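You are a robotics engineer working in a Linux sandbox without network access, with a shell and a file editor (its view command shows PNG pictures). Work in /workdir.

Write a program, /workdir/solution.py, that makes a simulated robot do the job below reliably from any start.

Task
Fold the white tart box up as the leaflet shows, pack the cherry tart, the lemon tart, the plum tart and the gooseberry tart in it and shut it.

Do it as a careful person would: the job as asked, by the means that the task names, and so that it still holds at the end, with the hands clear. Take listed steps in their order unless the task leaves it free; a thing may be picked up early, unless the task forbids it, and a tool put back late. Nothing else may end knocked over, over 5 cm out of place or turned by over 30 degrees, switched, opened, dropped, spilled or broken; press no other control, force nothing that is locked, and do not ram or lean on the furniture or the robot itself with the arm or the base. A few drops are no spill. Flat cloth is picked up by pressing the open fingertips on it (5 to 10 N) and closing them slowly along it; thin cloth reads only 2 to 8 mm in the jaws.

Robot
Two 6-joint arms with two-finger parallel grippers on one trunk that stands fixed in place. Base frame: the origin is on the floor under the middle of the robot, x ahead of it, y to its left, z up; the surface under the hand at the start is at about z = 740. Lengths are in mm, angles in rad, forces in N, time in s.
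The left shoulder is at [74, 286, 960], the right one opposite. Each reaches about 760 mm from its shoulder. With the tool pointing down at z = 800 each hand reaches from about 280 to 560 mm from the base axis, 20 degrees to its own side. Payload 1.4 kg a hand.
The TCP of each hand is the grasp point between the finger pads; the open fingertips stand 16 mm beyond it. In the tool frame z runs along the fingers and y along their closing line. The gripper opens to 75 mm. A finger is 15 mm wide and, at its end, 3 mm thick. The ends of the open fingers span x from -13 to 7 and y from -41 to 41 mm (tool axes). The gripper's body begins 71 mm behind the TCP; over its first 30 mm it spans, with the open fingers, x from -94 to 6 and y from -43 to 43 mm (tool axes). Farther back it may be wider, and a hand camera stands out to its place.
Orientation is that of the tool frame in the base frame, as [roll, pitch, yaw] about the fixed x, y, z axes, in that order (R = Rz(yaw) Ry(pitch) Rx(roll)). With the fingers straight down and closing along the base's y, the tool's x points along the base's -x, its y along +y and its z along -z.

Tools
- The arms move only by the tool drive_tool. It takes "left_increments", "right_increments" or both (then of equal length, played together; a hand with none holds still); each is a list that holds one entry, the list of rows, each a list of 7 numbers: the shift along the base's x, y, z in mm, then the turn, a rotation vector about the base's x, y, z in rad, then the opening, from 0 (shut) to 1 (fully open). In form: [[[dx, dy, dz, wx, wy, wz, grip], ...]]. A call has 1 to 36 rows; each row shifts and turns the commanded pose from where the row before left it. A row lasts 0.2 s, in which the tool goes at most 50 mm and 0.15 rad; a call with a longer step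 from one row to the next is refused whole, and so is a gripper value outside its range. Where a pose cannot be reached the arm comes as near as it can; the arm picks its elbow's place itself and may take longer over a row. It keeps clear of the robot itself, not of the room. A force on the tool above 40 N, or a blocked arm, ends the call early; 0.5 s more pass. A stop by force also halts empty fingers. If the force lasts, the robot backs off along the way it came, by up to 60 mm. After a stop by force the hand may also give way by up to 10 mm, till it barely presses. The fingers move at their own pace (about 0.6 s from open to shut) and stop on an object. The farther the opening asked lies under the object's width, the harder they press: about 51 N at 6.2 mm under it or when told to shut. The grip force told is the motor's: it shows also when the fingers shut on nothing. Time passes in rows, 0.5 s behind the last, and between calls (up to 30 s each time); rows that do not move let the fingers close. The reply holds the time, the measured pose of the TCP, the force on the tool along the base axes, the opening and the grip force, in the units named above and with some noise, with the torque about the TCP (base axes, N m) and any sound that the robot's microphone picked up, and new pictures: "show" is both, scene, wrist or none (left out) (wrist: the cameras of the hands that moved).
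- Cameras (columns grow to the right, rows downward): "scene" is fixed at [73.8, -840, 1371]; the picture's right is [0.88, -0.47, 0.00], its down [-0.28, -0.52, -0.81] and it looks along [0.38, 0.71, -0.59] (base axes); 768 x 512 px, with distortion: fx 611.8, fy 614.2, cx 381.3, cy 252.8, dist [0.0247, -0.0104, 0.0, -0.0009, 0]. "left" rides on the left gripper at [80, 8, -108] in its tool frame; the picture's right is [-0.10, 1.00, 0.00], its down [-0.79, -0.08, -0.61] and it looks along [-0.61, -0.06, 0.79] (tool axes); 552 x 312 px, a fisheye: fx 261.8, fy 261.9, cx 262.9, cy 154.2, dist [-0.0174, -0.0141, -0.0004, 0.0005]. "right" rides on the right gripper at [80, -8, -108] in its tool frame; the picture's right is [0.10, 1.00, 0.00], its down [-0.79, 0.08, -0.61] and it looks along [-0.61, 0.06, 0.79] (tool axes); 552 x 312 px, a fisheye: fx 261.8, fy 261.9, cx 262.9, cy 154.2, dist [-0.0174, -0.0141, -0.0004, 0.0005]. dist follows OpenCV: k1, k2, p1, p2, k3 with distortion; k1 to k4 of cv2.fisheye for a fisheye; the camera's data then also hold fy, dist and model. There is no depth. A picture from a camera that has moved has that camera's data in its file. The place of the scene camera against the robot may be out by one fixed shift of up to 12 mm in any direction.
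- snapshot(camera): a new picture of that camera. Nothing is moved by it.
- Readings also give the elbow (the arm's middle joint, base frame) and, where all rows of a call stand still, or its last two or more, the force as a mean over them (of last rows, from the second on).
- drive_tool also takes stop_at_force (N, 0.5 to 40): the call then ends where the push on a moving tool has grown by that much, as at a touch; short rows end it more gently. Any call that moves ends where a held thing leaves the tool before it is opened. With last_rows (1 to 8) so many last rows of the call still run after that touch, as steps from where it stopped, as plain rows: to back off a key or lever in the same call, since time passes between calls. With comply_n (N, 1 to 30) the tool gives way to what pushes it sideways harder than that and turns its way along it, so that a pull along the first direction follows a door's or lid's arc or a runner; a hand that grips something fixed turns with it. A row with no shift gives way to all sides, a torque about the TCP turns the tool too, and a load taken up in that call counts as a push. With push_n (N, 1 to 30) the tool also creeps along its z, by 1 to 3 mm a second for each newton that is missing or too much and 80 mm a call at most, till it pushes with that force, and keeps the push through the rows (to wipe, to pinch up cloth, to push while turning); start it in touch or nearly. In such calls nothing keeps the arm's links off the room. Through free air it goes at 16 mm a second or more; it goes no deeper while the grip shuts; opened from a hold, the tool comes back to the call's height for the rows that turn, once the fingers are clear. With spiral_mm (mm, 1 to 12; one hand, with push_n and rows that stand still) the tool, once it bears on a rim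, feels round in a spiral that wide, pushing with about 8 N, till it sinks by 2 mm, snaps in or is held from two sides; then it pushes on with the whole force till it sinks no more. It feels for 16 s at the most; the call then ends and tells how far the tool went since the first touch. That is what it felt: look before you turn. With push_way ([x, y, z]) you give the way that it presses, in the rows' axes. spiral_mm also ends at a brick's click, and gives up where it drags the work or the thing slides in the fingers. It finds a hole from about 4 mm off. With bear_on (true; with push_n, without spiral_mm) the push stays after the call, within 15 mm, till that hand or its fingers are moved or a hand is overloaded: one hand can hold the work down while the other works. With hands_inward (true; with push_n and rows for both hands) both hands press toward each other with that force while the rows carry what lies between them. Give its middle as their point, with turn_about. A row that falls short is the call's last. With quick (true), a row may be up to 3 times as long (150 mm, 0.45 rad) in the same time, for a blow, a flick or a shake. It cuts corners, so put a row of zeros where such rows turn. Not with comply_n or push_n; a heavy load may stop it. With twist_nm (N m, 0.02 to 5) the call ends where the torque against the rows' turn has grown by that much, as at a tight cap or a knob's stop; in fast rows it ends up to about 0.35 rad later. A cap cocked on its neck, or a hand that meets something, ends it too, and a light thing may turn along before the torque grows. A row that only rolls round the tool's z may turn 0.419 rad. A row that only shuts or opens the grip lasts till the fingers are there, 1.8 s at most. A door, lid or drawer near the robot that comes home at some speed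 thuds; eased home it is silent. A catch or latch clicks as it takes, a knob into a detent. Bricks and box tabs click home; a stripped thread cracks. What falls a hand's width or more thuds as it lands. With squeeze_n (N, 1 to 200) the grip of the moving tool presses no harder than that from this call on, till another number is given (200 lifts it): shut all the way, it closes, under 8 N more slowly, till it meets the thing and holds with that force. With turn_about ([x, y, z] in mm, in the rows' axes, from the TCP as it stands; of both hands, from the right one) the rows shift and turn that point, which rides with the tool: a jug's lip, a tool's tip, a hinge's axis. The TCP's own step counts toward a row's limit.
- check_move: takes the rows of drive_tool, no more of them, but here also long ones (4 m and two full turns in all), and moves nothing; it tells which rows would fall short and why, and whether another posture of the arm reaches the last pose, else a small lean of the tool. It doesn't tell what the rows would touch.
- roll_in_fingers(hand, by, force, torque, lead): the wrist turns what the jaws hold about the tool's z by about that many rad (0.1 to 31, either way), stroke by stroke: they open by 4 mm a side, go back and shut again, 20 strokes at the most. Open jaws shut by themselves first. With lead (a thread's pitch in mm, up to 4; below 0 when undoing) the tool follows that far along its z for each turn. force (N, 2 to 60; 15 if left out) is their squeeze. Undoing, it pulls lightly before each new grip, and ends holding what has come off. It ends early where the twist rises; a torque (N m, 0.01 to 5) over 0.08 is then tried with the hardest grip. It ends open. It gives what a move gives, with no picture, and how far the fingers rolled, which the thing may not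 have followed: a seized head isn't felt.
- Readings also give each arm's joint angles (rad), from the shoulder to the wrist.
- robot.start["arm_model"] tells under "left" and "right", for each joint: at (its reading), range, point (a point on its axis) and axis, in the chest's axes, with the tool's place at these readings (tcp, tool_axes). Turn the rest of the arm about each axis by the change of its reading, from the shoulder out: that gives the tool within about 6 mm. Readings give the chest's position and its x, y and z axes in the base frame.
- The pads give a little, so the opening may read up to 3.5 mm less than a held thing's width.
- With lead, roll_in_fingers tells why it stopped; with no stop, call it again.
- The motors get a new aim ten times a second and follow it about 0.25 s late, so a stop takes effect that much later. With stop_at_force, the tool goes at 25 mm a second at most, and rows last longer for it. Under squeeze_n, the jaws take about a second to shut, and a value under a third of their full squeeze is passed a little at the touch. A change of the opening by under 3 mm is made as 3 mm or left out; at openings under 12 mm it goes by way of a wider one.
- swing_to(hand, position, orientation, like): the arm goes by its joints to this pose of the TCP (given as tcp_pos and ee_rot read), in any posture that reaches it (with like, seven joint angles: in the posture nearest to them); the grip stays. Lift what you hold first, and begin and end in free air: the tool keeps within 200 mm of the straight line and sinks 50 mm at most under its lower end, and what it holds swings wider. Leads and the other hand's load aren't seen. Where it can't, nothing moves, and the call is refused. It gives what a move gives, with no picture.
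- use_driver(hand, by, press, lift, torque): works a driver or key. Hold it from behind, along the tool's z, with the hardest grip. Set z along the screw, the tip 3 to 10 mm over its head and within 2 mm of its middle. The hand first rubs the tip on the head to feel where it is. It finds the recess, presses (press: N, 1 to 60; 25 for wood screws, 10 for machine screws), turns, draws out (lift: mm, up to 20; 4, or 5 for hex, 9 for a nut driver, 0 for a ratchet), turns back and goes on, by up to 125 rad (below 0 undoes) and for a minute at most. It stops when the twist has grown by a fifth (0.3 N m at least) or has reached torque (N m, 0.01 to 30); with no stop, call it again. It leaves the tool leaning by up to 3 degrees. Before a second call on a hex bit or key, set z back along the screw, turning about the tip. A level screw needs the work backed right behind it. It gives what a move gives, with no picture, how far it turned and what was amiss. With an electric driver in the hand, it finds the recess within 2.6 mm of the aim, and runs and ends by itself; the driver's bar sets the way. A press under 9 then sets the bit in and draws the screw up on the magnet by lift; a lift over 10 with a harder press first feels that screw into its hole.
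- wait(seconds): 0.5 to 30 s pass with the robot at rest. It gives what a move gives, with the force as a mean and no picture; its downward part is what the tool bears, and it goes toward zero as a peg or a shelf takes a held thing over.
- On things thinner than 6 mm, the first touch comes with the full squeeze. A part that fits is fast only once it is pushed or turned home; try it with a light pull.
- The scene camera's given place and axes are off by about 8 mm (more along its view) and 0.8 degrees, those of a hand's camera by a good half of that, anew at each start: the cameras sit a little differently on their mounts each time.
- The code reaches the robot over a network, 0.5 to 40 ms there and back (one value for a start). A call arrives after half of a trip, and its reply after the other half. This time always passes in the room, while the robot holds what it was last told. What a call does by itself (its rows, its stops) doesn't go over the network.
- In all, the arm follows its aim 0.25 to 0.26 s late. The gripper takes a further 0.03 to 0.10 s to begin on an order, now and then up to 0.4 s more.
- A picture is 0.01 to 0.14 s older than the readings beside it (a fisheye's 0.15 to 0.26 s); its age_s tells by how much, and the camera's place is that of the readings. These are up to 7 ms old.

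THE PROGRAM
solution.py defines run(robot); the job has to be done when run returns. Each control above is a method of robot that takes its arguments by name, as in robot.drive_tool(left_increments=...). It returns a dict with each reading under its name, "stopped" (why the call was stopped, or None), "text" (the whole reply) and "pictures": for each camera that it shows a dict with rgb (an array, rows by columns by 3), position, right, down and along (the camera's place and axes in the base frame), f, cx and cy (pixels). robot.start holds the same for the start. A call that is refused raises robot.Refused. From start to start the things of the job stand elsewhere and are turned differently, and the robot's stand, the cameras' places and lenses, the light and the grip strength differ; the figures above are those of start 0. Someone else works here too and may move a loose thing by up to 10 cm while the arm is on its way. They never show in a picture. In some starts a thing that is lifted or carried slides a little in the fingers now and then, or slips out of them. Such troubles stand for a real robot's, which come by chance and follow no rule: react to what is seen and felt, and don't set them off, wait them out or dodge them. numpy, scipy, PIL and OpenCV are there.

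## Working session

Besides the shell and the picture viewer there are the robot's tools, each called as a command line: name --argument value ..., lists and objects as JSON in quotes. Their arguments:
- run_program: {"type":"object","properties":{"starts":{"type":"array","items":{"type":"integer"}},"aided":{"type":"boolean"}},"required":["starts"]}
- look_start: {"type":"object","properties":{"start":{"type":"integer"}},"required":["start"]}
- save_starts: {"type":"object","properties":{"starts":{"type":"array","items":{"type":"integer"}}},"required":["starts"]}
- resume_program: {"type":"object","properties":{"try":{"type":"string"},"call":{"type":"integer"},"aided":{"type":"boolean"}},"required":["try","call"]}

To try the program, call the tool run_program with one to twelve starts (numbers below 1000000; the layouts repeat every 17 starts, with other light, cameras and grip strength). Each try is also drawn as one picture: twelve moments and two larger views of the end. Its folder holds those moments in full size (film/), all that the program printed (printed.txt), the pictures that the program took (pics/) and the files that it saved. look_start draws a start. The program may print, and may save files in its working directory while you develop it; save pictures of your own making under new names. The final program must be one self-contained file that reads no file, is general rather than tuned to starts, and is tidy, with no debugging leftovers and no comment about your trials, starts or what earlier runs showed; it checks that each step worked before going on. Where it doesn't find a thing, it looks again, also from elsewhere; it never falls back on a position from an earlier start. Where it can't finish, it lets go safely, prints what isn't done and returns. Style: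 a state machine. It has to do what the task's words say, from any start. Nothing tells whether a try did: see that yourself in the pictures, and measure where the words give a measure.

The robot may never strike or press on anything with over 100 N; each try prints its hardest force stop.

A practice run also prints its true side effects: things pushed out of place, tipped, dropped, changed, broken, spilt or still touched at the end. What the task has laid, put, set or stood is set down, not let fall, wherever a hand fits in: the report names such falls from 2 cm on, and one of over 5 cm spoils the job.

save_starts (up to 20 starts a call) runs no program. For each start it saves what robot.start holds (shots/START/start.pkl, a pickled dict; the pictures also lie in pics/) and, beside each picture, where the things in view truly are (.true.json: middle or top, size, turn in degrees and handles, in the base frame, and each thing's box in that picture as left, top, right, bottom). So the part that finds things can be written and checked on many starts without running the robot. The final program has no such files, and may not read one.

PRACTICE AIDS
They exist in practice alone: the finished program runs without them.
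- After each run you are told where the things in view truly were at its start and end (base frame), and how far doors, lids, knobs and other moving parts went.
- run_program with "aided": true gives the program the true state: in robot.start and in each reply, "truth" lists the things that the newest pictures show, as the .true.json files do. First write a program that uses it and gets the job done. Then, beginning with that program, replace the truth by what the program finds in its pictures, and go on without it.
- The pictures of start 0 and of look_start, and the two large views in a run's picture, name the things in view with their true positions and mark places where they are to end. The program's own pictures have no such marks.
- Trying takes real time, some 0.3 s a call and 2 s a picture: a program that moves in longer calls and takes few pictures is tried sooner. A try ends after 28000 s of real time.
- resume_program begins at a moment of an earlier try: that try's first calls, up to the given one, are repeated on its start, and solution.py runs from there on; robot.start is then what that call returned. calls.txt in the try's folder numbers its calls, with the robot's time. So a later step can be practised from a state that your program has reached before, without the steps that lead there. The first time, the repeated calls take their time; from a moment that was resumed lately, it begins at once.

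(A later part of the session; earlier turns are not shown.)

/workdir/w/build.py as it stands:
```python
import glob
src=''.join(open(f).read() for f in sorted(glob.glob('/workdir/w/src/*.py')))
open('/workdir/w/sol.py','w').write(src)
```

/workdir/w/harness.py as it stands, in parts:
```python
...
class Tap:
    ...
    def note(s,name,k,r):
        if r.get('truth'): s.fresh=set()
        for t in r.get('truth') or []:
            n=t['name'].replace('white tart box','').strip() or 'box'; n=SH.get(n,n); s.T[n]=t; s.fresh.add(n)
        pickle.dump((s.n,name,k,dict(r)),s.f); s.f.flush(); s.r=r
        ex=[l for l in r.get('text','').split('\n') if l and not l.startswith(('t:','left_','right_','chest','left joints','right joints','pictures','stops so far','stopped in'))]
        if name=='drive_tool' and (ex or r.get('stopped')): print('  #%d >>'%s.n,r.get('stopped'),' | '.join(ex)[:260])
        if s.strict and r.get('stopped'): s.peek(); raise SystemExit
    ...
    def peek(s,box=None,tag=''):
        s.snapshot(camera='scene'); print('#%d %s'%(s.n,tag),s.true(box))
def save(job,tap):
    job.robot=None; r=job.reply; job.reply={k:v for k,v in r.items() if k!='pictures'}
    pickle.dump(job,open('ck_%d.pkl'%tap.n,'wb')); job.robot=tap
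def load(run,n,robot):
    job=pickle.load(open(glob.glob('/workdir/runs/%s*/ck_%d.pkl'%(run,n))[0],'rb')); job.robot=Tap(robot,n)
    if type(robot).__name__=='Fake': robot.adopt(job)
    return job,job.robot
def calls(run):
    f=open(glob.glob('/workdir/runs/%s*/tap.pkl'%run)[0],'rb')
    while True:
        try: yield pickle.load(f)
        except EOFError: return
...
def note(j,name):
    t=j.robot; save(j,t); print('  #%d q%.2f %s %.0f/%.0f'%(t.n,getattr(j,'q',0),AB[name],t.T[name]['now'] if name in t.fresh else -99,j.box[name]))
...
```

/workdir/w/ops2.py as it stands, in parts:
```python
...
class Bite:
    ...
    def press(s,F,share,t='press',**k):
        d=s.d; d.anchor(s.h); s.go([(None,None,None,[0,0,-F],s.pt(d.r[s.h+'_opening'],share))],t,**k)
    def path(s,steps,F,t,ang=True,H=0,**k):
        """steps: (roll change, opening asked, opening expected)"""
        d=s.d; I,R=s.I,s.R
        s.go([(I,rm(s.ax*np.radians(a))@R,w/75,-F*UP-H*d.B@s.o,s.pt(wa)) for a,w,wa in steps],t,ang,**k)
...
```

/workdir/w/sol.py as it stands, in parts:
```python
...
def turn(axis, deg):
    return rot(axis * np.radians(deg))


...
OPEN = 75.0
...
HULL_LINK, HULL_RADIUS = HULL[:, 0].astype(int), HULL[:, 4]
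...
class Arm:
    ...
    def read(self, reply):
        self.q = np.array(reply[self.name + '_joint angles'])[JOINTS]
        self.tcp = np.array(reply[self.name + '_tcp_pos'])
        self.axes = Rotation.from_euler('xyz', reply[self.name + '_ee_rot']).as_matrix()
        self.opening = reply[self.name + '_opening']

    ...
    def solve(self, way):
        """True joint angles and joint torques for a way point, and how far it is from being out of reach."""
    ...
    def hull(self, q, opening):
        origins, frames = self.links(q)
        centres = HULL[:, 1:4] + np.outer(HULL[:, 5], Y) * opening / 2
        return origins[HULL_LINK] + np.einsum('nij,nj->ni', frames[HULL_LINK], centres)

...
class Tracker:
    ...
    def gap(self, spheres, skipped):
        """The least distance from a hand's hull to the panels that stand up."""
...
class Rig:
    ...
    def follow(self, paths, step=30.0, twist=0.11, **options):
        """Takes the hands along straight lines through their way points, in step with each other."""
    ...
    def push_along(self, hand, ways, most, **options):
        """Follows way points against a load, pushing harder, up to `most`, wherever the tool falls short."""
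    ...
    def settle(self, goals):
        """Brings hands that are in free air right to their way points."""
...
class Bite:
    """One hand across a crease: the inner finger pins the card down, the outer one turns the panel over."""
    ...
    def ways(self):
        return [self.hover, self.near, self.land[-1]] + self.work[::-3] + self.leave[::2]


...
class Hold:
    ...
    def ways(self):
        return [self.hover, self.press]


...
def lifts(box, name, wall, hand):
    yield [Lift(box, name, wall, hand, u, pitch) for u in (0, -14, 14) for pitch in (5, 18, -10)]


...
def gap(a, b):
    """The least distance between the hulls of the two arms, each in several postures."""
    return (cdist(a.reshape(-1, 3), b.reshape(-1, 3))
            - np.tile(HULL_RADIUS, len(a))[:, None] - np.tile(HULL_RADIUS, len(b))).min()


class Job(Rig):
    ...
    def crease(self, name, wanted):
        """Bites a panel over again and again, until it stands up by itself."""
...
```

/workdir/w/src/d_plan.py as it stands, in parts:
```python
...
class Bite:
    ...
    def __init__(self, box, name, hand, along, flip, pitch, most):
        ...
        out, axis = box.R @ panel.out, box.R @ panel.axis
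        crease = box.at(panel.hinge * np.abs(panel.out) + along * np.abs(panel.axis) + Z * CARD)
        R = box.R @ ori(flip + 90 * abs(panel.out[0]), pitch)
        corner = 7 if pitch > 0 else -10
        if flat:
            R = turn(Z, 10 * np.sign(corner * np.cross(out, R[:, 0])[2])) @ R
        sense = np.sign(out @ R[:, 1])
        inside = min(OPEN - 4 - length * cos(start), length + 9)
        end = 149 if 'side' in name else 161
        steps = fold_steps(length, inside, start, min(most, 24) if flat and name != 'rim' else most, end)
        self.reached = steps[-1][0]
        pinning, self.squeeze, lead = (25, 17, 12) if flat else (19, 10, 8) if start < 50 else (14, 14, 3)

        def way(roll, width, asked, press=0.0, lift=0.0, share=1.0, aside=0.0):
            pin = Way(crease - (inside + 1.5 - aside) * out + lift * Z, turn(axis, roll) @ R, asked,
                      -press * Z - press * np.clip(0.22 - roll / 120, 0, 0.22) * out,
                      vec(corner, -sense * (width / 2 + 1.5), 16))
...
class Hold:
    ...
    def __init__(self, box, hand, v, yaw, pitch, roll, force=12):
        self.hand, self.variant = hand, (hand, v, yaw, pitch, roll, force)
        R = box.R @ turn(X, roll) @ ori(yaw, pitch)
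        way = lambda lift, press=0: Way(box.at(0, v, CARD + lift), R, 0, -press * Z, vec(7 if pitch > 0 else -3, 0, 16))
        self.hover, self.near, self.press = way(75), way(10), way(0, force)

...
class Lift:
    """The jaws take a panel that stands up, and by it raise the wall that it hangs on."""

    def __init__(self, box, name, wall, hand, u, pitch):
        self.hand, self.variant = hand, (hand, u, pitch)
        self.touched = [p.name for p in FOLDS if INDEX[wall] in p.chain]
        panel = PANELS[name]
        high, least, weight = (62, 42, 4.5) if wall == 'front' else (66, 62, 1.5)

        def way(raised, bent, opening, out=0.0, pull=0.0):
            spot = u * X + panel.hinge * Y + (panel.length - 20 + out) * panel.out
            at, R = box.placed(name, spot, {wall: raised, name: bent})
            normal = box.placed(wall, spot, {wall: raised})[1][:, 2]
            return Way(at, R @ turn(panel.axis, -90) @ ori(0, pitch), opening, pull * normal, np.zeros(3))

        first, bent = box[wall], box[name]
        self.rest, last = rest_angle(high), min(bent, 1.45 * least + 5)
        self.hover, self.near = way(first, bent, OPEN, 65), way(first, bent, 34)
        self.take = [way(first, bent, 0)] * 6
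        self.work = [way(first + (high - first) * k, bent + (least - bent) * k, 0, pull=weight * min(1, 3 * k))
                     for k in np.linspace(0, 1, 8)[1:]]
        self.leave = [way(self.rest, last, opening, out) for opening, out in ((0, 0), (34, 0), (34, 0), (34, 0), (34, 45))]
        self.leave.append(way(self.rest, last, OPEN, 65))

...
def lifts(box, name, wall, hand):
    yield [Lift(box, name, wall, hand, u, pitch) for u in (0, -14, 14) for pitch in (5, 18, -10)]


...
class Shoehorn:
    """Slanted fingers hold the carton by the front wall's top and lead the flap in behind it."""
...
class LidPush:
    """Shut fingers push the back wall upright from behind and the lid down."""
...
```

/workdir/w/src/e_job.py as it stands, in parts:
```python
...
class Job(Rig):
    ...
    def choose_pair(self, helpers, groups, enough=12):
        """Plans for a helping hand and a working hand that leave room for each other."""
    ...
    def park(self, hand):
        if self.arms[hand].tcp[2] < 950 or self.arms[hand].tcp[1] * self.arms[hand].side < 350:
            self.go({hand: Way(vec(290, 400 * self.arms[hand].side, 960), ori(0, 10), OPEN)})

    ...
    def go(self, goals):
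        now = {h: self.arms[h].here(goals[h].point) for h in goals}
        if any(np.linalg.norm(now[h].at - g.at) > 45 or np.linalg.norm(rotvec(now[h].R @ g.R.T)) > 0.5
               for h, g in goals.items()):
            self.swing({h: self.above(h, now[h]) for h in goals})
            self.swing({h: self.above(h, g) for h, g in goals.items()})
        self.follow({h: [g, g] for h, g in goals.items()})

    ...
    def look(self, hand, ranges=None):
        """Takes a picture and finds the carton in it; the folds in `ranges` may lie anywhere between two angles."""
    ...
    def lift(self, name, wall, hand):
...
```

resume_program --try "068_start14" --call 332 --aided true

```text
start 14: the program ran to its end; ended at 983 s after 114 calls; force stops 0; side effects: none; picture: runs/069_start14/film.png
truly, at the start (base frame, mm): white tart box middle [415.0, 49.0, 741.0], turned 170.0 degrees; cherry tart middle [439.0, 442.0, 750.0], turned 147.0 degrees; white tart box inside top [414.0, 47.0, 743.0], turned 170.0 degrees; lemon tart middle [543.0, 374.0, 750.0], turned -117.0 degrees; plum tart middle [332.0, -359.0, 750.0], turned -134.0 degrees; gooseberry tart middle [640.0, -308.0, 750.0], turned 64.0 degrees; white tart box right front ear middle [330.0, 179.0, 741.0], turned to -0.0 degrees (shut 90.0, open 0.0); white tart box wall top middle [440.0, 187.0, 741.0], turned to -0.0 degrees (shut 90.0, open 0.0); white tart box front wall middle [435.0, 159.0, 741.0], turned to -0.0 degrees (shut 90.0, open 0.0); white tart box inner wall middle [445.0, 215.0, 741.0], turned to -0.0 degrees (shut 90.0, open 0.0); white tart box right lid wing middle [279.0, -153.0, 741.0], turned to 0.0 degrees (shut 90.0, open 0.0); white tart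 box right side middle [309.0, 68.0, 741.0], turned to -0.0 degrees (shut 90.0, open 0.0); white tart box right back ear middle [289.0, -42.0, 741.0], turned to 0.0 degrees (shut 90.0, open 0.0); white tart box lid middle [375.0, -167.0, 741.0], turned to 0.0 degrees (shut 90.0, open 0.0); white tart box back wall middle [394.0, -62.0, 741.0], turned to -0.0 degrees (shut 90.0, open 0.0); white tart box lid flap middle [356.0, -268.0, 741.0], turned to 0.0 degrees (shut 90.0, open 0.0)
truly, at the end (base frame, mm): white tart box middle [393.0, 38.0, 742.0], turned 170.0 degrees; cherry tart middle [439.0, 442.0, 750.0], turned 147.0 degrees; white tart box inside top [392.0, 36.0, 743.0], turned 170.0 degrees; lemon tart middle [543.0, 374.0, 750.0], turned -117.0 degrees; plum tart middle [332.0, -359.0, 750.0], turned -134.0 degrees; gooseberry tart middle [640.0, -308.0, 750.0], turned 64.0 degrees; white tart box wall top middle [408.0, 120.0, 793.0], turned to 80.4 degrees (shut 90.0, open 0.0); white tart box left back ear middle [430.0, -53.0, 768.0], turned to 90.2 degrees (shut 90.0, open 0.0); white tart box right back ear middle [325.0, -34.0, 768.0], turned to 89.9 degrees (shut 90.0, open 0.0); white tart box right front ear middle [356.0, 130.0, 768.0], turned to 89.6 degrees (shut 90.0, open 0.0); white tart box left side middle [473.0, 23.0, 767.0], turned to 88.8 degrees (shut 90.0, open 0.0); white tart box right side middle [312.0, 53.0, 767.0], turned to 88.8 degrees (shut 90.0, open 0.0); white tart box inner wall middle [407.0, 116.0, 768.0], turned to 98.7 degrees (shut 90.0, open 0.0); white tart box front wall middle [408.0, 123.0, 767.0], turned to 89.5 degrees (shut 90.0, open 0.0); white tart box back wall middle [372.0, -72.0, 742.0],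 turned to 0.0 degrees (shut 90.0, open 0.0); white tart box left front ear middle [459.0, 111.0, 768.0], turned to 89.6 degrees (shut 90.0, open 0.0)
truly, parts that move: white tart box right front ear turns from 90 (shut) to 0 (open) degrees: -0 at the start, -0 to 120.6 on the way, 89.6 at the end; white tart box wall top turns from 90 (shut) to 0 (open) degrees: -0 at the start, -0.9 to 81.4 on the way, 80.4 at the end; white tart box front wall turns from 90 (shut) to 0 (open) degrees: -0 at the start, -0.1 to 93.2 on the way, 89.5 at the end; white tart box inner wall turns from 90 (shut) to 0 (open) degrees: -0 at the start, -0 to 132 on the way, 98.7 at the end; white tart box right lid wing turns from 90 (shut) to 0 (open) degrees: 0 at the start, 0 to 0.1 on the way, 0 at the end; white tart box right side turns from 90 (shut) to 0 (open) degrees: -0 at the start, -0 to 88.8 on the way, 88.8 at the end; white tart box right back ear turns from 90 (shut) to 0 (open) degrees: 0 at the start, 0 to 90.4 on the way, 89.9 at the end; white tart box lid turns from 90 (shut) to 0 (open) degrees: 0 at the start, 0 to 0 on the way, -0 at the end
  #334 q0.78 ri 2/2
l -10 0 20 38 plan 80 | th13 r38/37 w57/57 g0 in18 z-0 sl1  #346 q0.63 ri 2/3
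l -10 0 20 38 plan 143 | th10 r37/38 w16/18 g0 in19 z0 sl0  #358 q0.76 ri 3/7
pair 24 ('right', -30, 35, 20, 28, 15) ('left', 0, 5)
  #371 q0.23 in 74/70
#376  [392, 35] y-11 est [388, 29] y-11.2 fr=67/1 ri=2/6 in=41/70 NS=74/75 NFE=91/90
  #380 q0.57 fr 37/36
pair 22 ('right', -30, 35, 20, 15, 17) ('left', -50, -5)
  #391 q0.58 in 65/62
[1.  0.3 0.4] [0. 0. 0.] w45 g0 #396  [392, 36] y-11 fr=37 in=68 NS=74 NFE=91
[ 0.2 -1.1 -0.5] [0.1 0.1 0.1] w45 g0 #398  [392, 36] y-11 fr=39 ri=3 in=76 NS=74 NFE=91
[ 1.3 -0.  -1.1] [ 0.2 -0.3 -0.2] w45 g0 #400  [392, 36] y-11 fr=41 ri=4 in=90 NS=74 NFE=91
[-0.2  3.3 -1.9] [ 0.3 -1.4  0.4] w44 g0 #402  [392, 36] y-11 fr=54 ri=5 in=96 NS=74 NFE=91
[-0.1  3.4 -1.2] [ 0.2 -2.   1.2] w45 g1 #404  [392, 36] y-11 fr=57 ri=5 in=91 NS=74 NFE=91
[-0.4  4.6 -1.8] [ 0.2 -2.7  1.7] w45 g1 #406  [392, 36] y-11 fr=68 ri=4 in=84 NS=74 NFE=91
[-0.4  2.5  0.5] [ 0.1 -2.   1.3] w45 g1 #408  [392, 36] y-11 fr=74 ri=4 in=84 NS=74 NFE=91
[-1.6 -0.8  0.7] [-0.  -1.4  1. ] w45 g1 #410  [392, 36] y-11 fr=80 ri=4 in=83 NS=74 NFE=91
[-1.9  4.9 -2.6] [-0.3  1.4 -5.2] w42 g3 #414  [392, 36] y-11 fr=90 ri=4 in=85 NS=77 NFE=106
[-3.2  7.5 -7.6] [ -0.6   3.8 -14.6] w43 g5 #418  [392, 36] y-11 fr=93 ri=6 in=86 NS=79 NFE=112
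[ -1.9   7.8 -14.6] [ -0.5   2.6 -15.8] w38 g17 #422  [392, 36] y-11 fr=93 in=93 NS=80 NFE=111
[ -1.7   8.  -20. ] [ -0.3   1.9 -15.9] w34 g25 #426  [392, 36] y-11 fr=92 in=99 NS=83 NFE=110
[ -0.9   7.3 -23.4] [ -0.2   1.4 -15.9] w29 g26 #430  [392, 36] y-11 fr=91 in=107 NS=86 NFE=108
[ 1.3 -1.8 -4. ] 9.1 #433  [392, 36] y-10 fr=90 ri=53 in=123 NS=87 NFE=90
[ 3.  -2.5  0.2] 9.6 #435  [392, 36] y-10 fr=90 ri=57 in=120 NS=88 NFE=90
[ 2.4 -1.8 -0.1] 9.4 #437  [392, 36] y-10 fr=90 ri=60 in=119 NS=88 NFE=90
[ 2.5 -2.   0.8] 9.4 #439  [392, 36] y-10 fr=90 ri=66 in=114 NS=88 NFE=90
[ 2.8 -1.4  0.8] 8.8 #441  [392, 36] y-10 fr=90 ri=67 in=112 NS=88 NFE=90
  #442 >> None heard: click, click
  #445 q0.74 fr 90/90
#446  [393, 36] y-10 est [388, 31] y-11.1 fr=90/90 ri=80/82 in=99/98 fl=?/2 NS=89/89 NFE=90/90 NW=?/2
```

View /workdir/runs/069_start14/film.png

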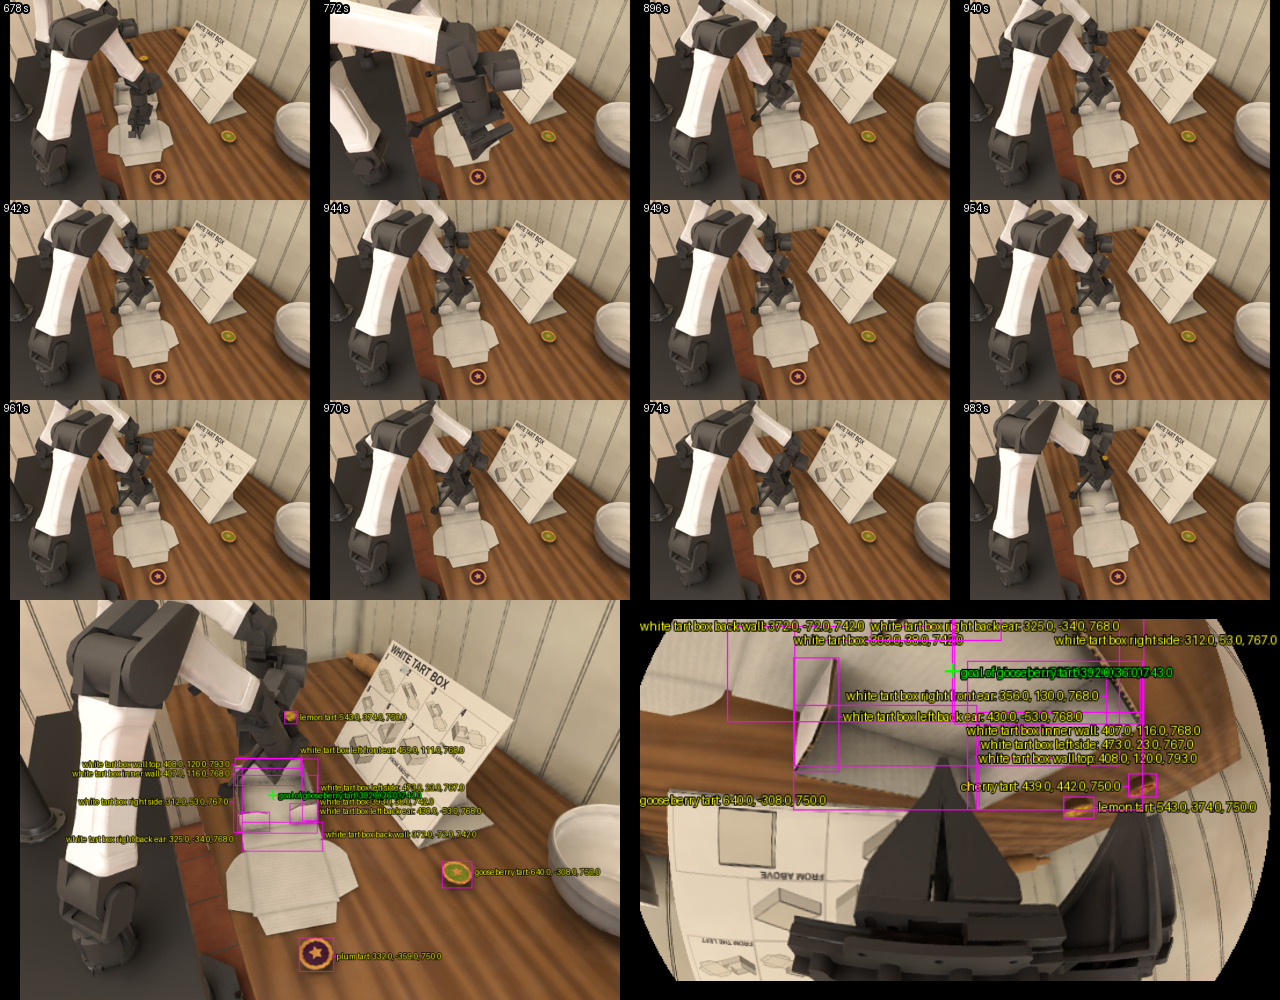

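```bash
cd /workdir; ls runs/069_start14 | head -50; cat w/t11.py; cat w/t9.py
```

```text
calls.txt
ck_334.pkl
ck_346.pkl
ck_358.pkl
ck_371.pkl
ck_380.pkl
ck_391.pkl
ck_445.pkl
ck_446.pkl
film
film.png
pics
printed.txt
solution.py
tap.pkl
from harness import *
run=sys.argv[1]; C={n:r for n,name,k,r in calls(run) if name=='snapshot' and k['camera']!='scene'}; ims=[]
for n in map(int,sys.argv[2:]):
    j=pickle.load(open(glob.glob('/workdir/runs/%s*/ck_%d.pkl'%(run,n))[0],'rb')); h,p=next(iter(C[n]['pictures'].items())); v=View(p)
    T={SH.get(t['name'].replace('white tart box','').strip()):t['now'] for t in C[n]['truth'] if 'now' in t}
    for k,a in T.items(): j.box.expect(k,a,3 if abs(a)>1 else 0.5)
    j.box.loosen(3,1); q=j.box.see_carton(h,v); e,g=j.box.last[:2]
    print(n,'q%.2f'%q,' '.join('%s %.0f/%.1f'%(AB[k],a,j.box[k]) for k,a in T.items() if a>1),[(int((e.look==k).sum()),round(float(g[e.look==k].mean()),2)) for k in range(5) if (e.look==k).any()]); ims.append(draw(v,j.box.last))
cv2.imwrite('m.png',np.vstack(ims[-2:]))
from harness import *
cmd={}
for n,name,k,r in calls(sys.argv[1]):
    if name=='start':
        A={h:Arm(h,r) for h in HANDS}; cmd={h:A[h].command for h in HANDS}
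    if name!='drive_tool': continue
    for h in HANDS:
        A[h].read(r)
        if h+'_increments' not in k: continue
        rows=k[h+'_increments'][0]; m=len(rows)
        if r['stopped']: m=int(r['stopped'].split('row ')[1].split()[0])
        for x in rows[:m]: cmd[h]=cmd[h][0]+x[:3],rot(x[3:6])@cmd[h][1]
        d=cmd[h][0]-A[h].tcp; a=np.linalg.norm(rotvec(cmd[h][1]@A[h].axes.T))
        if r['stopped'] or np.linalg.norm(d)>25: print(n,h,m,len(rows),'dev',d,'%.0f %.2f'%(np.linalg.norm(d),a),'dq',(A[h].inverse(*cmd[h])[0]-A[h].q).round(2).tolist(),(r['stopped'] or '')[28:55])
        if r['stopped']: cmd[h]=A[h].tcp,A[h].axes
```

```bash
cd /workdir; python - <<'E'
import re
p='w/src/d_plan.py'; s=open(p).read()
s=s.replace("end = 149 if 'side' in name else 161","end = 161 if name in ('flap', 'rim') else 149")
open(p,'w').write(s)
E
cat > solution.py <<'E'
import sys; sys.path.insert(0,'/workdir/w')
from harness import *
def run(robot):
    j,tap=load('069',446,robot); Tap.strict=False; box=j.box; Tap.mute=('NBE','FBE','FS','FFE','NFE','NS','fr','ri','in')
    j.crease('far wing',74); j.crease('near wing',74); j.crease('flap',92); tap.peek(box); save(j,tap)
E
python w/dry2.py | grep -v "^\[" | tail -30
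```

```text
  #452 q0.74 FW -99/0
r -258 0 5 38 plan 38 | th-99 r-0/23 w59/59 g0 in71 z13 sl0  #458 q0.74 FW -99/16
r -258 0 5 38 plan 80 | th-99 r-0/37 w51/51 g0 in71 z13 sl0  #464 q0.74 FW -99/39
r -258 0 5 38 plan 147 | th-99 r-0/38 w22/22 g0 in71 z13 sl0  #471 q0.74 FW -99/76
  #474 q0.74 NW 0/2
r -208 0 5 38 plan 40 | th0 r0/23 w56/56 g0 in85 z13 sl0  #480 q0.74 NW 0/17
r -208 0 5 38 plan 81 | th0 r0/37 w52/52 g0 in85 z13 sl0  #486 q0.74 NW 0/40
r -208 0 5 38 plan 148 | th0 r0/38 w22/22 g0 in85 z13 sl0  #493 q0.74 NW 0/76
  #496 q0.74 fl 0/2
r 0 0 5 38 plan 40 | th0 r-0/23 w56/56 g0 in328 z13 sl0  #502 q0.74 fl 0/17
r 0 0 5 38 plan 83 | th0 r-0/38 w51/51 g0 in326 z13 sl0  #508 q0.74 fl 0/41
r 0 0 5 38 plan 161 | th0 r-0/38 w15/15 g0 in308 z13 sl0  #515 q0.74 fl 0/83
r 0 0 5 38 plan 180 | th0 r-0/1 w24/24 g0 in312 z13 sl0  #522 q0.74 fl 0/94
#523  [415, 47] y-10 est [388, 31] y-11.1 fl=0/94 NW=0/76 FW=?/76
14 dry done 72 calls 670 rows 1 s
```

resume_program --try "069_start14" --call 446 --aided true

```text
start 14: the program ran to its end; ended at 1323 s after 128 calls; force stops 0; side effects: none; picture: runs/070_start14/film.png
truly, at the start (base frame, mm): white tart box middle [415.0, 49.0, 741.0], turned 170.0 degrees; cherry tart middle [439.0, 442.0, 750.0], turned 147.0 degrees; white tart box inside top [414.0, 47.0, 743.0], turned 170.0 degrees; lemon tart middle [543.0, 374.0, 750.0], turned -117.0 degrees; plum tart middle [332.0, -359.0, 750.0], turned -134.0 degrees; gooseberry tart middle [640.0, -308.0, 750.0], turned 64.0 degrees; white tart box right front ear middle [330.0, 179.0, 741.0], turned to -0.0 degrees (shut 90.0, open 0.0); white tart box wall top middle [440.0, 187.0, 741.0], turned to -0.0 degrees (shut 90.0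, open 0.0); white tart box front wall middle [435.0, 159.0, 741.0], turned to -0.0 degrees (shut 90.0, open 0.0); white tart box inner wall middle [445.0, 215.0, 741.0], turned to -0.0 degrees (shut 90.0, open 0.0); white tart box right lid wing middle [279.0, -153.0, 741.0], turned to 0.0 degrees (shut 90.0, open 0.0); white tart box right side middle [309.0, 68.0, 741.0], turned to -0.0 degrees (shut 90.0, open 0.0); white tart box right back ear middle [289.0, -42.0, 741.0], turned to 0.0 degrees (shut 90.0, open 0.0); white tart box lid middle [375.0, -167.0, 741.0], turned to 0.0 degrees (shut 90.0, open 0.0); white tart box back wall middle [394.0, -62.0, 741.0], turned to -0.0 degrees (shut 90.0, open 0.0); white tart box lid flap middle [356.0, -268.0, 741.0], turned to 0.0 degrees (shut 90.0, open 0.0)
truly, at the end (base frame, mm): white tart box middle [386.0, 44.0, 742.0], turned 165.0 degrees; cherry tart middle [439.0, 442.0, 750.0], turned 147.0 degrees; white tart box inside top [385.0, 43.0, 743.0], turned 165.0 degrees; lemon tart middle [543.0, 374.0, 750.0], turned -117.0 degrees; plum tart middle [332.0, -359.0, 750.0], turned -134.0 degrees; gooseberry tart middle [640.0, -308.0, 750.0], turned 64.0 degrees; white tart box lid flap middle [308.0, -241.0, 762.0], turned to 103.7 degrees (shut 90.0, open 0.0); white tart box lid middle [328.0, -167.0, 741.0], turned to 0.0 degrees (shut 90.0, open 0.0); white tart box left lid wing middle [403.0, -191.0, 761.0], turned to 85.5 degrees (shut 90.0, open 0.0); white tart box right lid wing middle [247.0, -149.0, 760.0], turned to 72.4 degrees (shut 90.0, open 0.0); white tart box back wall middle [356.0, -64.0, 742.0], turned to -0.0 degrees (shut 90.0, open 0.0); white tart box left back ear middle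 [416.0, -50.0, 768.0], turned to 89.4 degrees (shut 90.0, open 0.0); white tart box right back ear middle [312.0, -22.0, 768.0], turned to 89.6 degrees (shut 90.0, open 0.0); white tart box left side middle [465.0, 23.0, 767.0], turned to 89.0 degrees (shut 90.0, open 0.0); white tart box right side middle [307.0, 66.0, 767.0], turned to 88.7 degrees (shut 90.0, open 0.0); white tart box right front ear middle [357.0, 139.0, 768.0], turned to 89.6 degrees (shut 90.0, open 0.0)
truly, parts that move: white tart box right front ear turns from 90 (shut) to 0 (open) degrees: -0 at the start, -0 to 120.6 on the way, 89.6 at the end; white tart box wall top turns from 90 (shut) to 0 (open) degrees: -0 at the start, -0.9 to 81.4 on the way, 80.4 at the end; white tart box front wall turns from 90 (shut) to 0 (open) degrees: -0 at the start, -0 to 93.2 on the way, 89.5 at the end; white tart box inner wall turns from 90 (shut) to 0 (open) degrees: -0 at the start, -0 to 132 on the way, 98.8 at the end; white tart box right lid wing turns from 90 (shut) to 0 (open) degrees: 0 at the start, 0 to 124.2 on the way, 72.4 at the end; white tart box right side turns from 90 (shut) to 0 (open) degrees: -0 at the start, -0 to 88.8 on the way, 88.7 at the end; white tart box right back ear turns from 90 (shut) to 0 (open) degrees: 0 at the start, 0 to 89.9 on the way, 89.6 at the end; white tart box lid turns from 90 (shut) to 0 (open) degrees: 0 at the start, 0 to 0 on the way, 0 at the end
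  #453 q0.87 FW 0/0
r -258 0 5 38 plan 38 | th0 r22/23 w60/59 g0 in24 z-0 sl-1  #462 q0.88 FW 0/1
r -258 0 5 38 plan 39 | th0 r22/23 w58/59 g0 in26 z0 sl-1  #470 q0.88 FW 0/1
r -258 0 5 38 plan 39 | th3 r22/23 w56/56 g0 in25 z0 sl2  #481 q0.88 FW 3/7
r -258 0 5 38 plan 45 | th44 r23/23 w61/56 g7 in25 z1 sl-0  #492 q0.91 FW 17/20
r -258 0 5 38 plan 148 | th61 r42/38 w37/20 g19 in3 z2 sl23  #502 q0.83 FW 32/33
r -258 0 5 38 plan 149 | th144 r38/38 w20/19 g0 in36 z-0 sl2  #513 q0.73 FW 86/87
  #517 q0.86 NW 0/1
r -208 0 -5 38 plan 39 | th44 r23/23 w61/59 g8 in26 z-0 sl-1  #528 q0.82 NW 18/27
r -208 0 -20 38 plan 147 | th118 r40/38 w24/19 g0 in21 z1 sl1  #535 >> None the right forearm leant on something, up to 5 N
  #537 q0.70 NW 72/75
  #541 q0.82 fl 0/-0
r 0 0 5 38 plan 38 | th40 r24/23 w61/59 g8 in24 z1 sl-3  #552 q0.78 fl 14/22
r 0 0 5 38 plan 154 | th133 r39/38 w26/16 g0 in33 z2 sl2  #564 q0.77 fl 90/87
r 0 0 5 38 plan 180 | th172 r2/1 w24/24 g3 in52 z2 sl-0  #573 q0.83 fl 104/104
#574  [386, 42] y-15 est [383, 36] y-16.0 fl=104/104 NW=72/75 FW=86/87
```

```bash
cd /workdir/w; cat > t15.py <<'E'
from harness import *
run=sys.argv[1]; N=list(map(int,sys.argv[2:]))
for n,name,k,r in calls(run):
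    if n in N:
        print(n,name,[l for l in r['text'].split('\n') if 'right' in l and 'joint' not in l or 'leant' in l], list(r.keys()))
j=pickle.load(open(glob.glob('/workdir/runs/%s*/ck_528.pkl'%run)[0],'rb'))
p=Bite(j.box,'near wing','right',-208,0,-20,38); print(j.room(p))
a=j.arms['right']
for w in p.work[::3]+p.leave:
    q,t,room=a.solve(w); H=a.hull(q,w.opening)
    plate = np.hypot(np.maximum(H[..., 0] - 155, 0), np.maximum(np.abs(H[..., 2] - 850) - 15, 0))-HULL_RADIUS
    i=plate.argmin(); print('%.0f plate %.0f'%(room,plate[i]),i,H[i],'gap %.0f'%j.box.gap(H[None],p.touched), 'low',(H[16:,2]-HULL_RADIUS[16:]).round(0), q.round(2).tolist())
E
python t15.py 070 535 | cut -c1-600; grep -n "^53[0-9]" ../runs/070_start14/calls.txt | cut -c1-200; ls ../runs/070_start14/film
```

```text
535 drive_tool ['right_tcp_pos: [236.2, -133.8, 831.3]', 'right_ee_rot: [-3.14, -0.328, -1.857]', 'right_force: [1.3, -0.8, -0.6]', 'right_torque: [0.0, 0.0, 0.02]', 'right_opening: 74.9', 'right_grip_force: 0.2', 'right_elbow: [149.7, -186.1, 1192.0]', 'the right forearm leant on something, up to 5 N'] ['stopped', 'text', 't', 'left_tcp_pos', 'left_ee_rot', 'left_force', 'left_torque', 'left_opening', 'left_grip_force', 'left_joint angles', 'left_elbow', 'right_tcp_pos', 'right_ee_rot', 'right_force', 'right_torque', 'right_opening', 'right_grip_force', 'right_joint angles', 'right_elbow', "r
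13.335536577262218
27 plate 23 13 [ 184.1 -102.6  831.5] gap 12 low [ 811.  863.  892.  883.  847.  863.  914.  872.  940. 1013. 1072.] [0.88, 0.68, 2.0, 0.77, 1.72, -0.38]
27 plate 26 13 [ 187.4 -103.6  833.3] gap 12 low [ 812.  864.  893.  883.  848.  864.  915.  872.  940. 1013. 1072.] [0.87, 0.68, 2.0, 0.78, 1.71, -0.4]
25 plate 52 13 [ 213.1 -111.   852.9] gap 11 low [ 817.  868.  896.  887.  845.  866.  915.  869.  941. 1010. 1066.] [0.77, 0.74, 1.87, 0.94, 1.56, -0.56]
23 plate 79 10 [ 245.6 -124.2  827.9] gap 11 low [ 816.  863.  890.  882.  831.  859.  905.  854.  931.  996. 1049.] [0.68, 0.85, 1.71, 1.12, 1.44, -0.73]
18 plate 97 8 [ 243.9 -145.6  780.4] gap 17 low [ 808.  848.  875.  869.  808.  843.  883.  828.  909.  972. 1022.] [0.6, 0.99, 1.52, 1.33, 1.35, -0.89]
17 plate 110 8 [ 253.9 -148.4  773.2] gap 9 low [ 804.  844.  870.  864.  802.  838.  878.  822.  904.  965. 1015.] [0.59, 1.02, 1.48, 1.35, 1.35, -0.91]
16 plate 122 9 [ 278.9 -141.8  787.5] gap 5 low [ 800.  840.  866.  860.  798.  834.  874.  818.  900.  961. 1011.] [0.58, 1.04, 1.46, 1.35, 1.36, -0.92]
30 plate 117 8 [ 259.9 -150.1  768.4] gap 6 low [ 801.  841.  867.  861.  799.  836.  875.  820.  901.  963. 1012.] [0.58, 1.04, 1.47, 1.35, 1.35, -0.91]
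30 plate 106 8 [ 250.8 -147.5  775.8] gap 11 low [ 805.  845.  871.  865.  803.  839.  879.  823.  905.  967. 1017.] [0.59, 1.02, 1.49, 1.35, 1.35, -0.91]
30 plate 93 8 [ 240.8 -144.7  783.9] gap 16 low [ 809.  849.  875.  869.  807.  843.  883.  828.  909.  971. 1021.] [0.6, 0.99, 1.51, 1.34, 1.34, -0.9]
33 plate 77 9 [ 238.5 -130.1  805.7] gap 12 low [ 816.  861.  888.  881.  827.  857.  901.  849.  927.  992. 1044.] [0.66, 0.88, 1.67, 1.18, 1.41, -0.77]
35 plate 52 13 [ 212.9 -110.9  860.6] gap 11 low [ 819.  868.  897.  888.  843.  866.  914.  867.  940. 1008. 1063.] [0.74, 0.76, 1.83, 1.0, 1.51, -0.61]
36 plate 26 13 [ 187.4 -103.6  841.3] gap 12 low [ 815.  866.  895.  886.  848.  866.  916.  873.  942. 1014. 1072.] [0.84, 0.69, 1.96, 0.83, 1.66, -0.45]
41 plate 20 13 [ 180.5 -101.6  833.3] gap 12 low [ 812.  864.  893.  883.  848.  864.  914.  872.  940. 1013. 1072.] [0.88, 0.68, 2.0, 0.78, 1.71, -0.39]
52 plate 19 13 [ 180.5 -101.6  838.3] gap 16 low [ 817.  869.  898.  888.  853.  869.  919.  877.  945. 1017. 1076.] [0.88, 0.67, 2.0, 0.8, 1.71, -0.39]
52 plate 15 13 [ 176.1 -100.3  848.3] gap 21 low [ 827.  879.  908.  898.  863.  879.  929.  887.  955. 1025. 1082.] [0.89, 0.63, 2.0, 0.83, 1.71, -0.38]
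52 plate 28 10 [ 193.3 -109.1  874.7] gap 65 low [ 884.  936.  965.  955.  920.  936.  986.  944. 1011. 1069. 1115.] [0.89, 0.49, 1.95, 1.02, 1.71, -0.38]
530:530 1173.0 s drive_tool
531:531 1175.5 s drive_tool
532:532 1180.2 s drive_tool
533:533 1180.2 s snapshot
534:534 1205.7 s wait
535:535 1211.5 s drive_tool
536:536 1212.4 s drive_tool
537:537 1212.5 s snapshot
538:538 1213.8 s drive_tool
539:539 1217.9 s drive_tool
00_779s.png
01_821s.png
02_866s.png
03_912s.png
04_960s.png
05_983s.png
06_1098s.png
07_1156s.png
08_1218s.png
09_1282s.png
10_1323s.png
11_1323s.png
```

View /workdir/runs/070_start14/film.png

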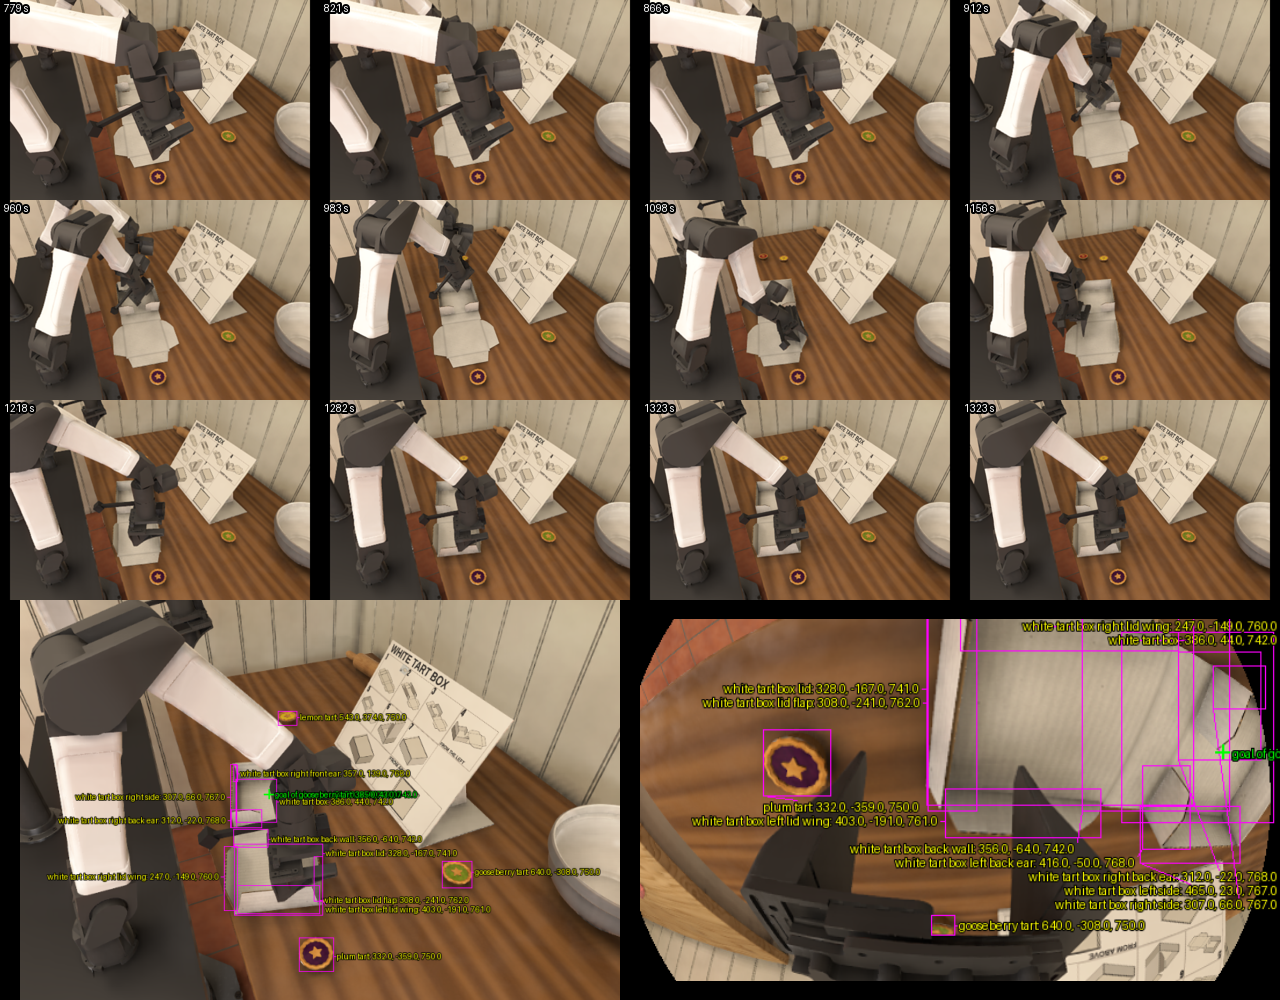

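```bash
cd /workdir; cat >> w/src/d_plan.py <<'E'


def shoehorns(box, hand):
    return [Shoehorn(box, hand, u, pitch, lean) for u in (0, -25, 25) for pitch in (5, 20, -10) for lean in (40, 28)]


def lid_pushes(box):
    yield [LidPush(box, 'right', u, pitch) for u in (0, -15, 15) for pitch in (5, 20, -10)]
E
cat >> w/src/e_job.py <<'E'

    def shut(self):
        box = self.box
        horn, plan = self.choose_pair(lambda hand: shoehorns(box, hand), lid_pushes(box), 5)
        self.park(plan.hand)
        self.go({horn.hand: horn.hover._replace(opening=OPEN)})
        self.look(horn.hand)
        self.note('back')
        horn = Shoehorn(box, *horn.variant)
        self.follow({horn.hand: [horn.hover] * 3})
        self.settle({horn.hand: horn.near})
        self.follow({horn.hand: [horn.press._replace(force=horn.press.force / 3), horn.press]}, step=6)
        plan = LidPush(box, *plan.variant)
        self.go({plan.hand: plan.hover})
        self.follow({plan.hand: [plan.near]})
        self.note('back')
        self.push_along(plan.hand, plan.work + plan.close, 12)
        self.note('lid')
        self.follow({horn.hand: horn.leave}, step=12)
        self.push_along(plan.hand, [plan.home], 20)
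        self.note('lid')
        self.follow({plan.hand: plan.leave}, step=12)
E
cat > solution.py <<'E'
import sys; sys.path.insert(0,'/workdir/w')
from harness import *
def run(robot):
    j,tap=load('070',574,robot); Tap.strict=False; box=j.box; Tap.mute=('NBE','FBE','FS','FFE','NFE','NS','fr','ri','in')
    j.lift('flap','back','right'); tap.peek(box); save(j,tap); j.shut(); tap.peek(box); save(j,tap)
E
python w/dry2.py | grep -v "^\[" | tail -30
```

```text
TROUBLE the carton is out of reach
14 dry done 0 calls 0 rows 0 s
```

```bash
cd /workdir/w; cat > t16.py <<'E'
from harness import *
def ck(run,n): return pickle.load(open(glob.glob('/workdir/runs/%s*/ck_%d.pkl'%(run,n))[0],'rb'))
def why(j,p,ways=None):
    a=j.arms[p.hand]; o=[]
    for w in ways or p.ways():
        q,t,room=a.solve(w); H=a.hull(q,w.opening)
        plate = np.hypot(np.maximum(H[..., 0] - 155, 0), np.maximum(np.abs(H[..., 2] - 850) - 15, 0))-HULL_RADIUS
        o.append('%.0f/%.0f/%.0f'%(room,plate.min(),j.box.gap(H[None],p.touched)))
    print(p.variant,' '.join(o))
if __name__=='__main__':
    j=ck('070',574); print(j.arms['right'].limits.round(2).tolist())
    for p in list(next(lifts(j.box,'flap','back','right')))[:3]:
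        why(j,p)
        for w in p.ways(): print('   ',w.at,w.R[:,2].round(2).tolist(),j.arms['right'].solve(w)[0].round(2).tolist())
E
python t16.py
```

```text
[[-2.58, 3.02], [-1.54, 2.06], [0.03, 3.05], [-1.54, 1.54], [0.03, 3.11], [-2.06, 2.06]]
('right', 0, 5) 52/84/133 52/47/140 -84/197/167 50/139/171 51/63/150 -14/164/139
    [ 306.8 -230.3  827.3] [0.02, -0.26, -0.96] [0.34, 0.32, 2.1, 0.79, 1.83, 0.62]
    [ 302.3 -245.9  764.3] [0.02, -0.26, -0.96] [0.3, 0.46, 2.22, 0.52, 1.83, 0.57]
    [ 340.3 -113.2  955.9] [-0.09, -0.62, -0.78] [0.69, 0.9, 0.8, 1.98, 2.01, 1.07]
    [ 316.3 -196.9  894. ] [-0.05, -0.48, -0.88] [0.51, 0.46, 1.69, 1.3, 1.98, 0.83]
    [ 303.5 -241.7  799.3] [-0.0, -0.32, -0.95] [0.34, 0.4, 2.14, 0.71, 1.88, 0.62]
    [ 324.3 -169.2  925. ] [-0.08, -0.6, -0.8] [0.6, 0.63, 1.37, 1.62, 2.04, 0.97]
('right', 0, 18) 52/50/131 52/21/139 -48/167/168 51/107/170 52/29/152 16/133/138
    [ 306.8 -230.3  827.3] [0.23, -0.31, -0.92] [0.43, 0.18, 2.28, 0.59, 1.96, 0.65]
    [ 302.3 -245.9  764.3] [0.23, -0.31, -0.92] [0.38, 0.34, 2.42, 0.28, 1.96, 0.6]
    [ 340.3 -113.2  955.9] [0.13, -0.66, -0.74] [0.77, 0.75, 1.05, 1.8, 2.17, 1.08]
    [ 316.3 -196.9  894. ] [0.17, -0.52, -0.84] [0.6, 0.33, 1.86, 1.14, 2.13, 0.85]
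    [ 303.5 -241.7  799.3] [0.22, -0.37, -0.9] [0.42, 0.27, 2.32, 0.5, 2.01, 0.64]
    [ 324.3 -169.2  925. ] [0.14, -0.64, -0.76] [0.69, 0.51, 1.54, 1.46, 2.19, 0.98]
('right', 0, -10) 52/122/135 52/85/141 -139/195/166 12/155/163 51/102/148 -48/170/138
    [ 306.8 -230.3  827.3] [-0.23, -0.19, -0.95] [0.26, 0.51, 1.89, 1.02, 1.69, 0.58]
    [ 302.3 -245.9  764.3] [-0.23, -0.19, -0.95] [0.22, 0.64, 1.99, 0.79, 1.7, 0.54]
    [ 340.3 -113.2  955.9] [-0.34, -0.55, -0.77] [0.61, 1.14, 0.41, 2.25, 1.83, 1.04]
    [ 316.3 -196.9  894. ] [-0.3, -0.4, -0.87] [0.42, 0.62, 1.51, 1.48, 1.82, 0.8]
    [ 303.5 -241.7  799.3] [-0.25, -0.24, -0.94] [0.25, 0.59, 1.92, 0.95, 1.74, 0.59]
    [ 324.3 -169.2  925. ] [-0.33, -0.52, -0.79] [0.51, 0.78, 1.19, 1.78, 1.87, 0.94]
```

```bash
cd /workdir; python - <<'E'
p='w/src/d_plan.py'; s=open(p).read()
s=s.replace("""    def __init__(self, box, name, wall, hand, u, pitch):
        self.hand, self.variant = hand, (hand, u, pitch)
        self.touched = [p.name for p in FOLDS if INDEX[wall] in p.chain]""","""    def __init__(self, box, name, wall, hand, u, pitch, pivot):
        self.hand, self.variant = hand, (hand, u, pitch, pivot)
        self.touched = [p.name for p in FOLDS if INDEX[wall] in p.chain]""")
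s=s.replace("""            return Way(at, R @ turn(panel.axis, -90) @ ori(0, pitch), opening, pull * normal, np.zeros(3))
""","""            R = R @ turn(panel.axis, -90) @ ori(0, pitch + pivot * raised / high)
            return Way(at, R, opening, pull * normal, np.zeros(3))
""")
s=s.replace("""    yield [Lift(box, name, wall, hand, u, pitch) for u in (0, -14, 14) for pitch in (5, 18, -10)]""",
"""    for pivot in (0, 15, 30, 45):
        yield [Lift(box, name, wall, hand, u, pitch, pivot) for u in (0, -14, 14) for pitch in (5, 18, -10)]""")
open(p,'w').write(s)
E
python w/dry2.py | grep -v "^\[" | tail -30
```

```text
pair 22 ('left', 20, -35, 5, -28, 15) ('right', 14, 18, 30)
  #585 q0.83 fl 0/104
#589  [415, 47] y-10 est [383, 36] y-16.0 fl=0/104 NW=0/75 FW=?/87
  #592 q0.83 ba -0/31
#593  [415, 47] y-10 est [383, 36] y-16.0 ba=-0/31 fl=0/104 NW=0/75 FW=?/87
pair 37 ('left', -25, 5, 28) ('right', 0, 5)
  #599 q0.83 ba -0/31
  #606 q0.83 ba -0/31
  #641 q0.83 li 0/1
  #646 q0.83 li 0/1
#648  [415, 47] y-10 est [383, 36] y-16.0 ba=-0/31 fl=0/104 NW=0/75 FW=?/87
14 dry done 55 calls 301 rows 1 s
```

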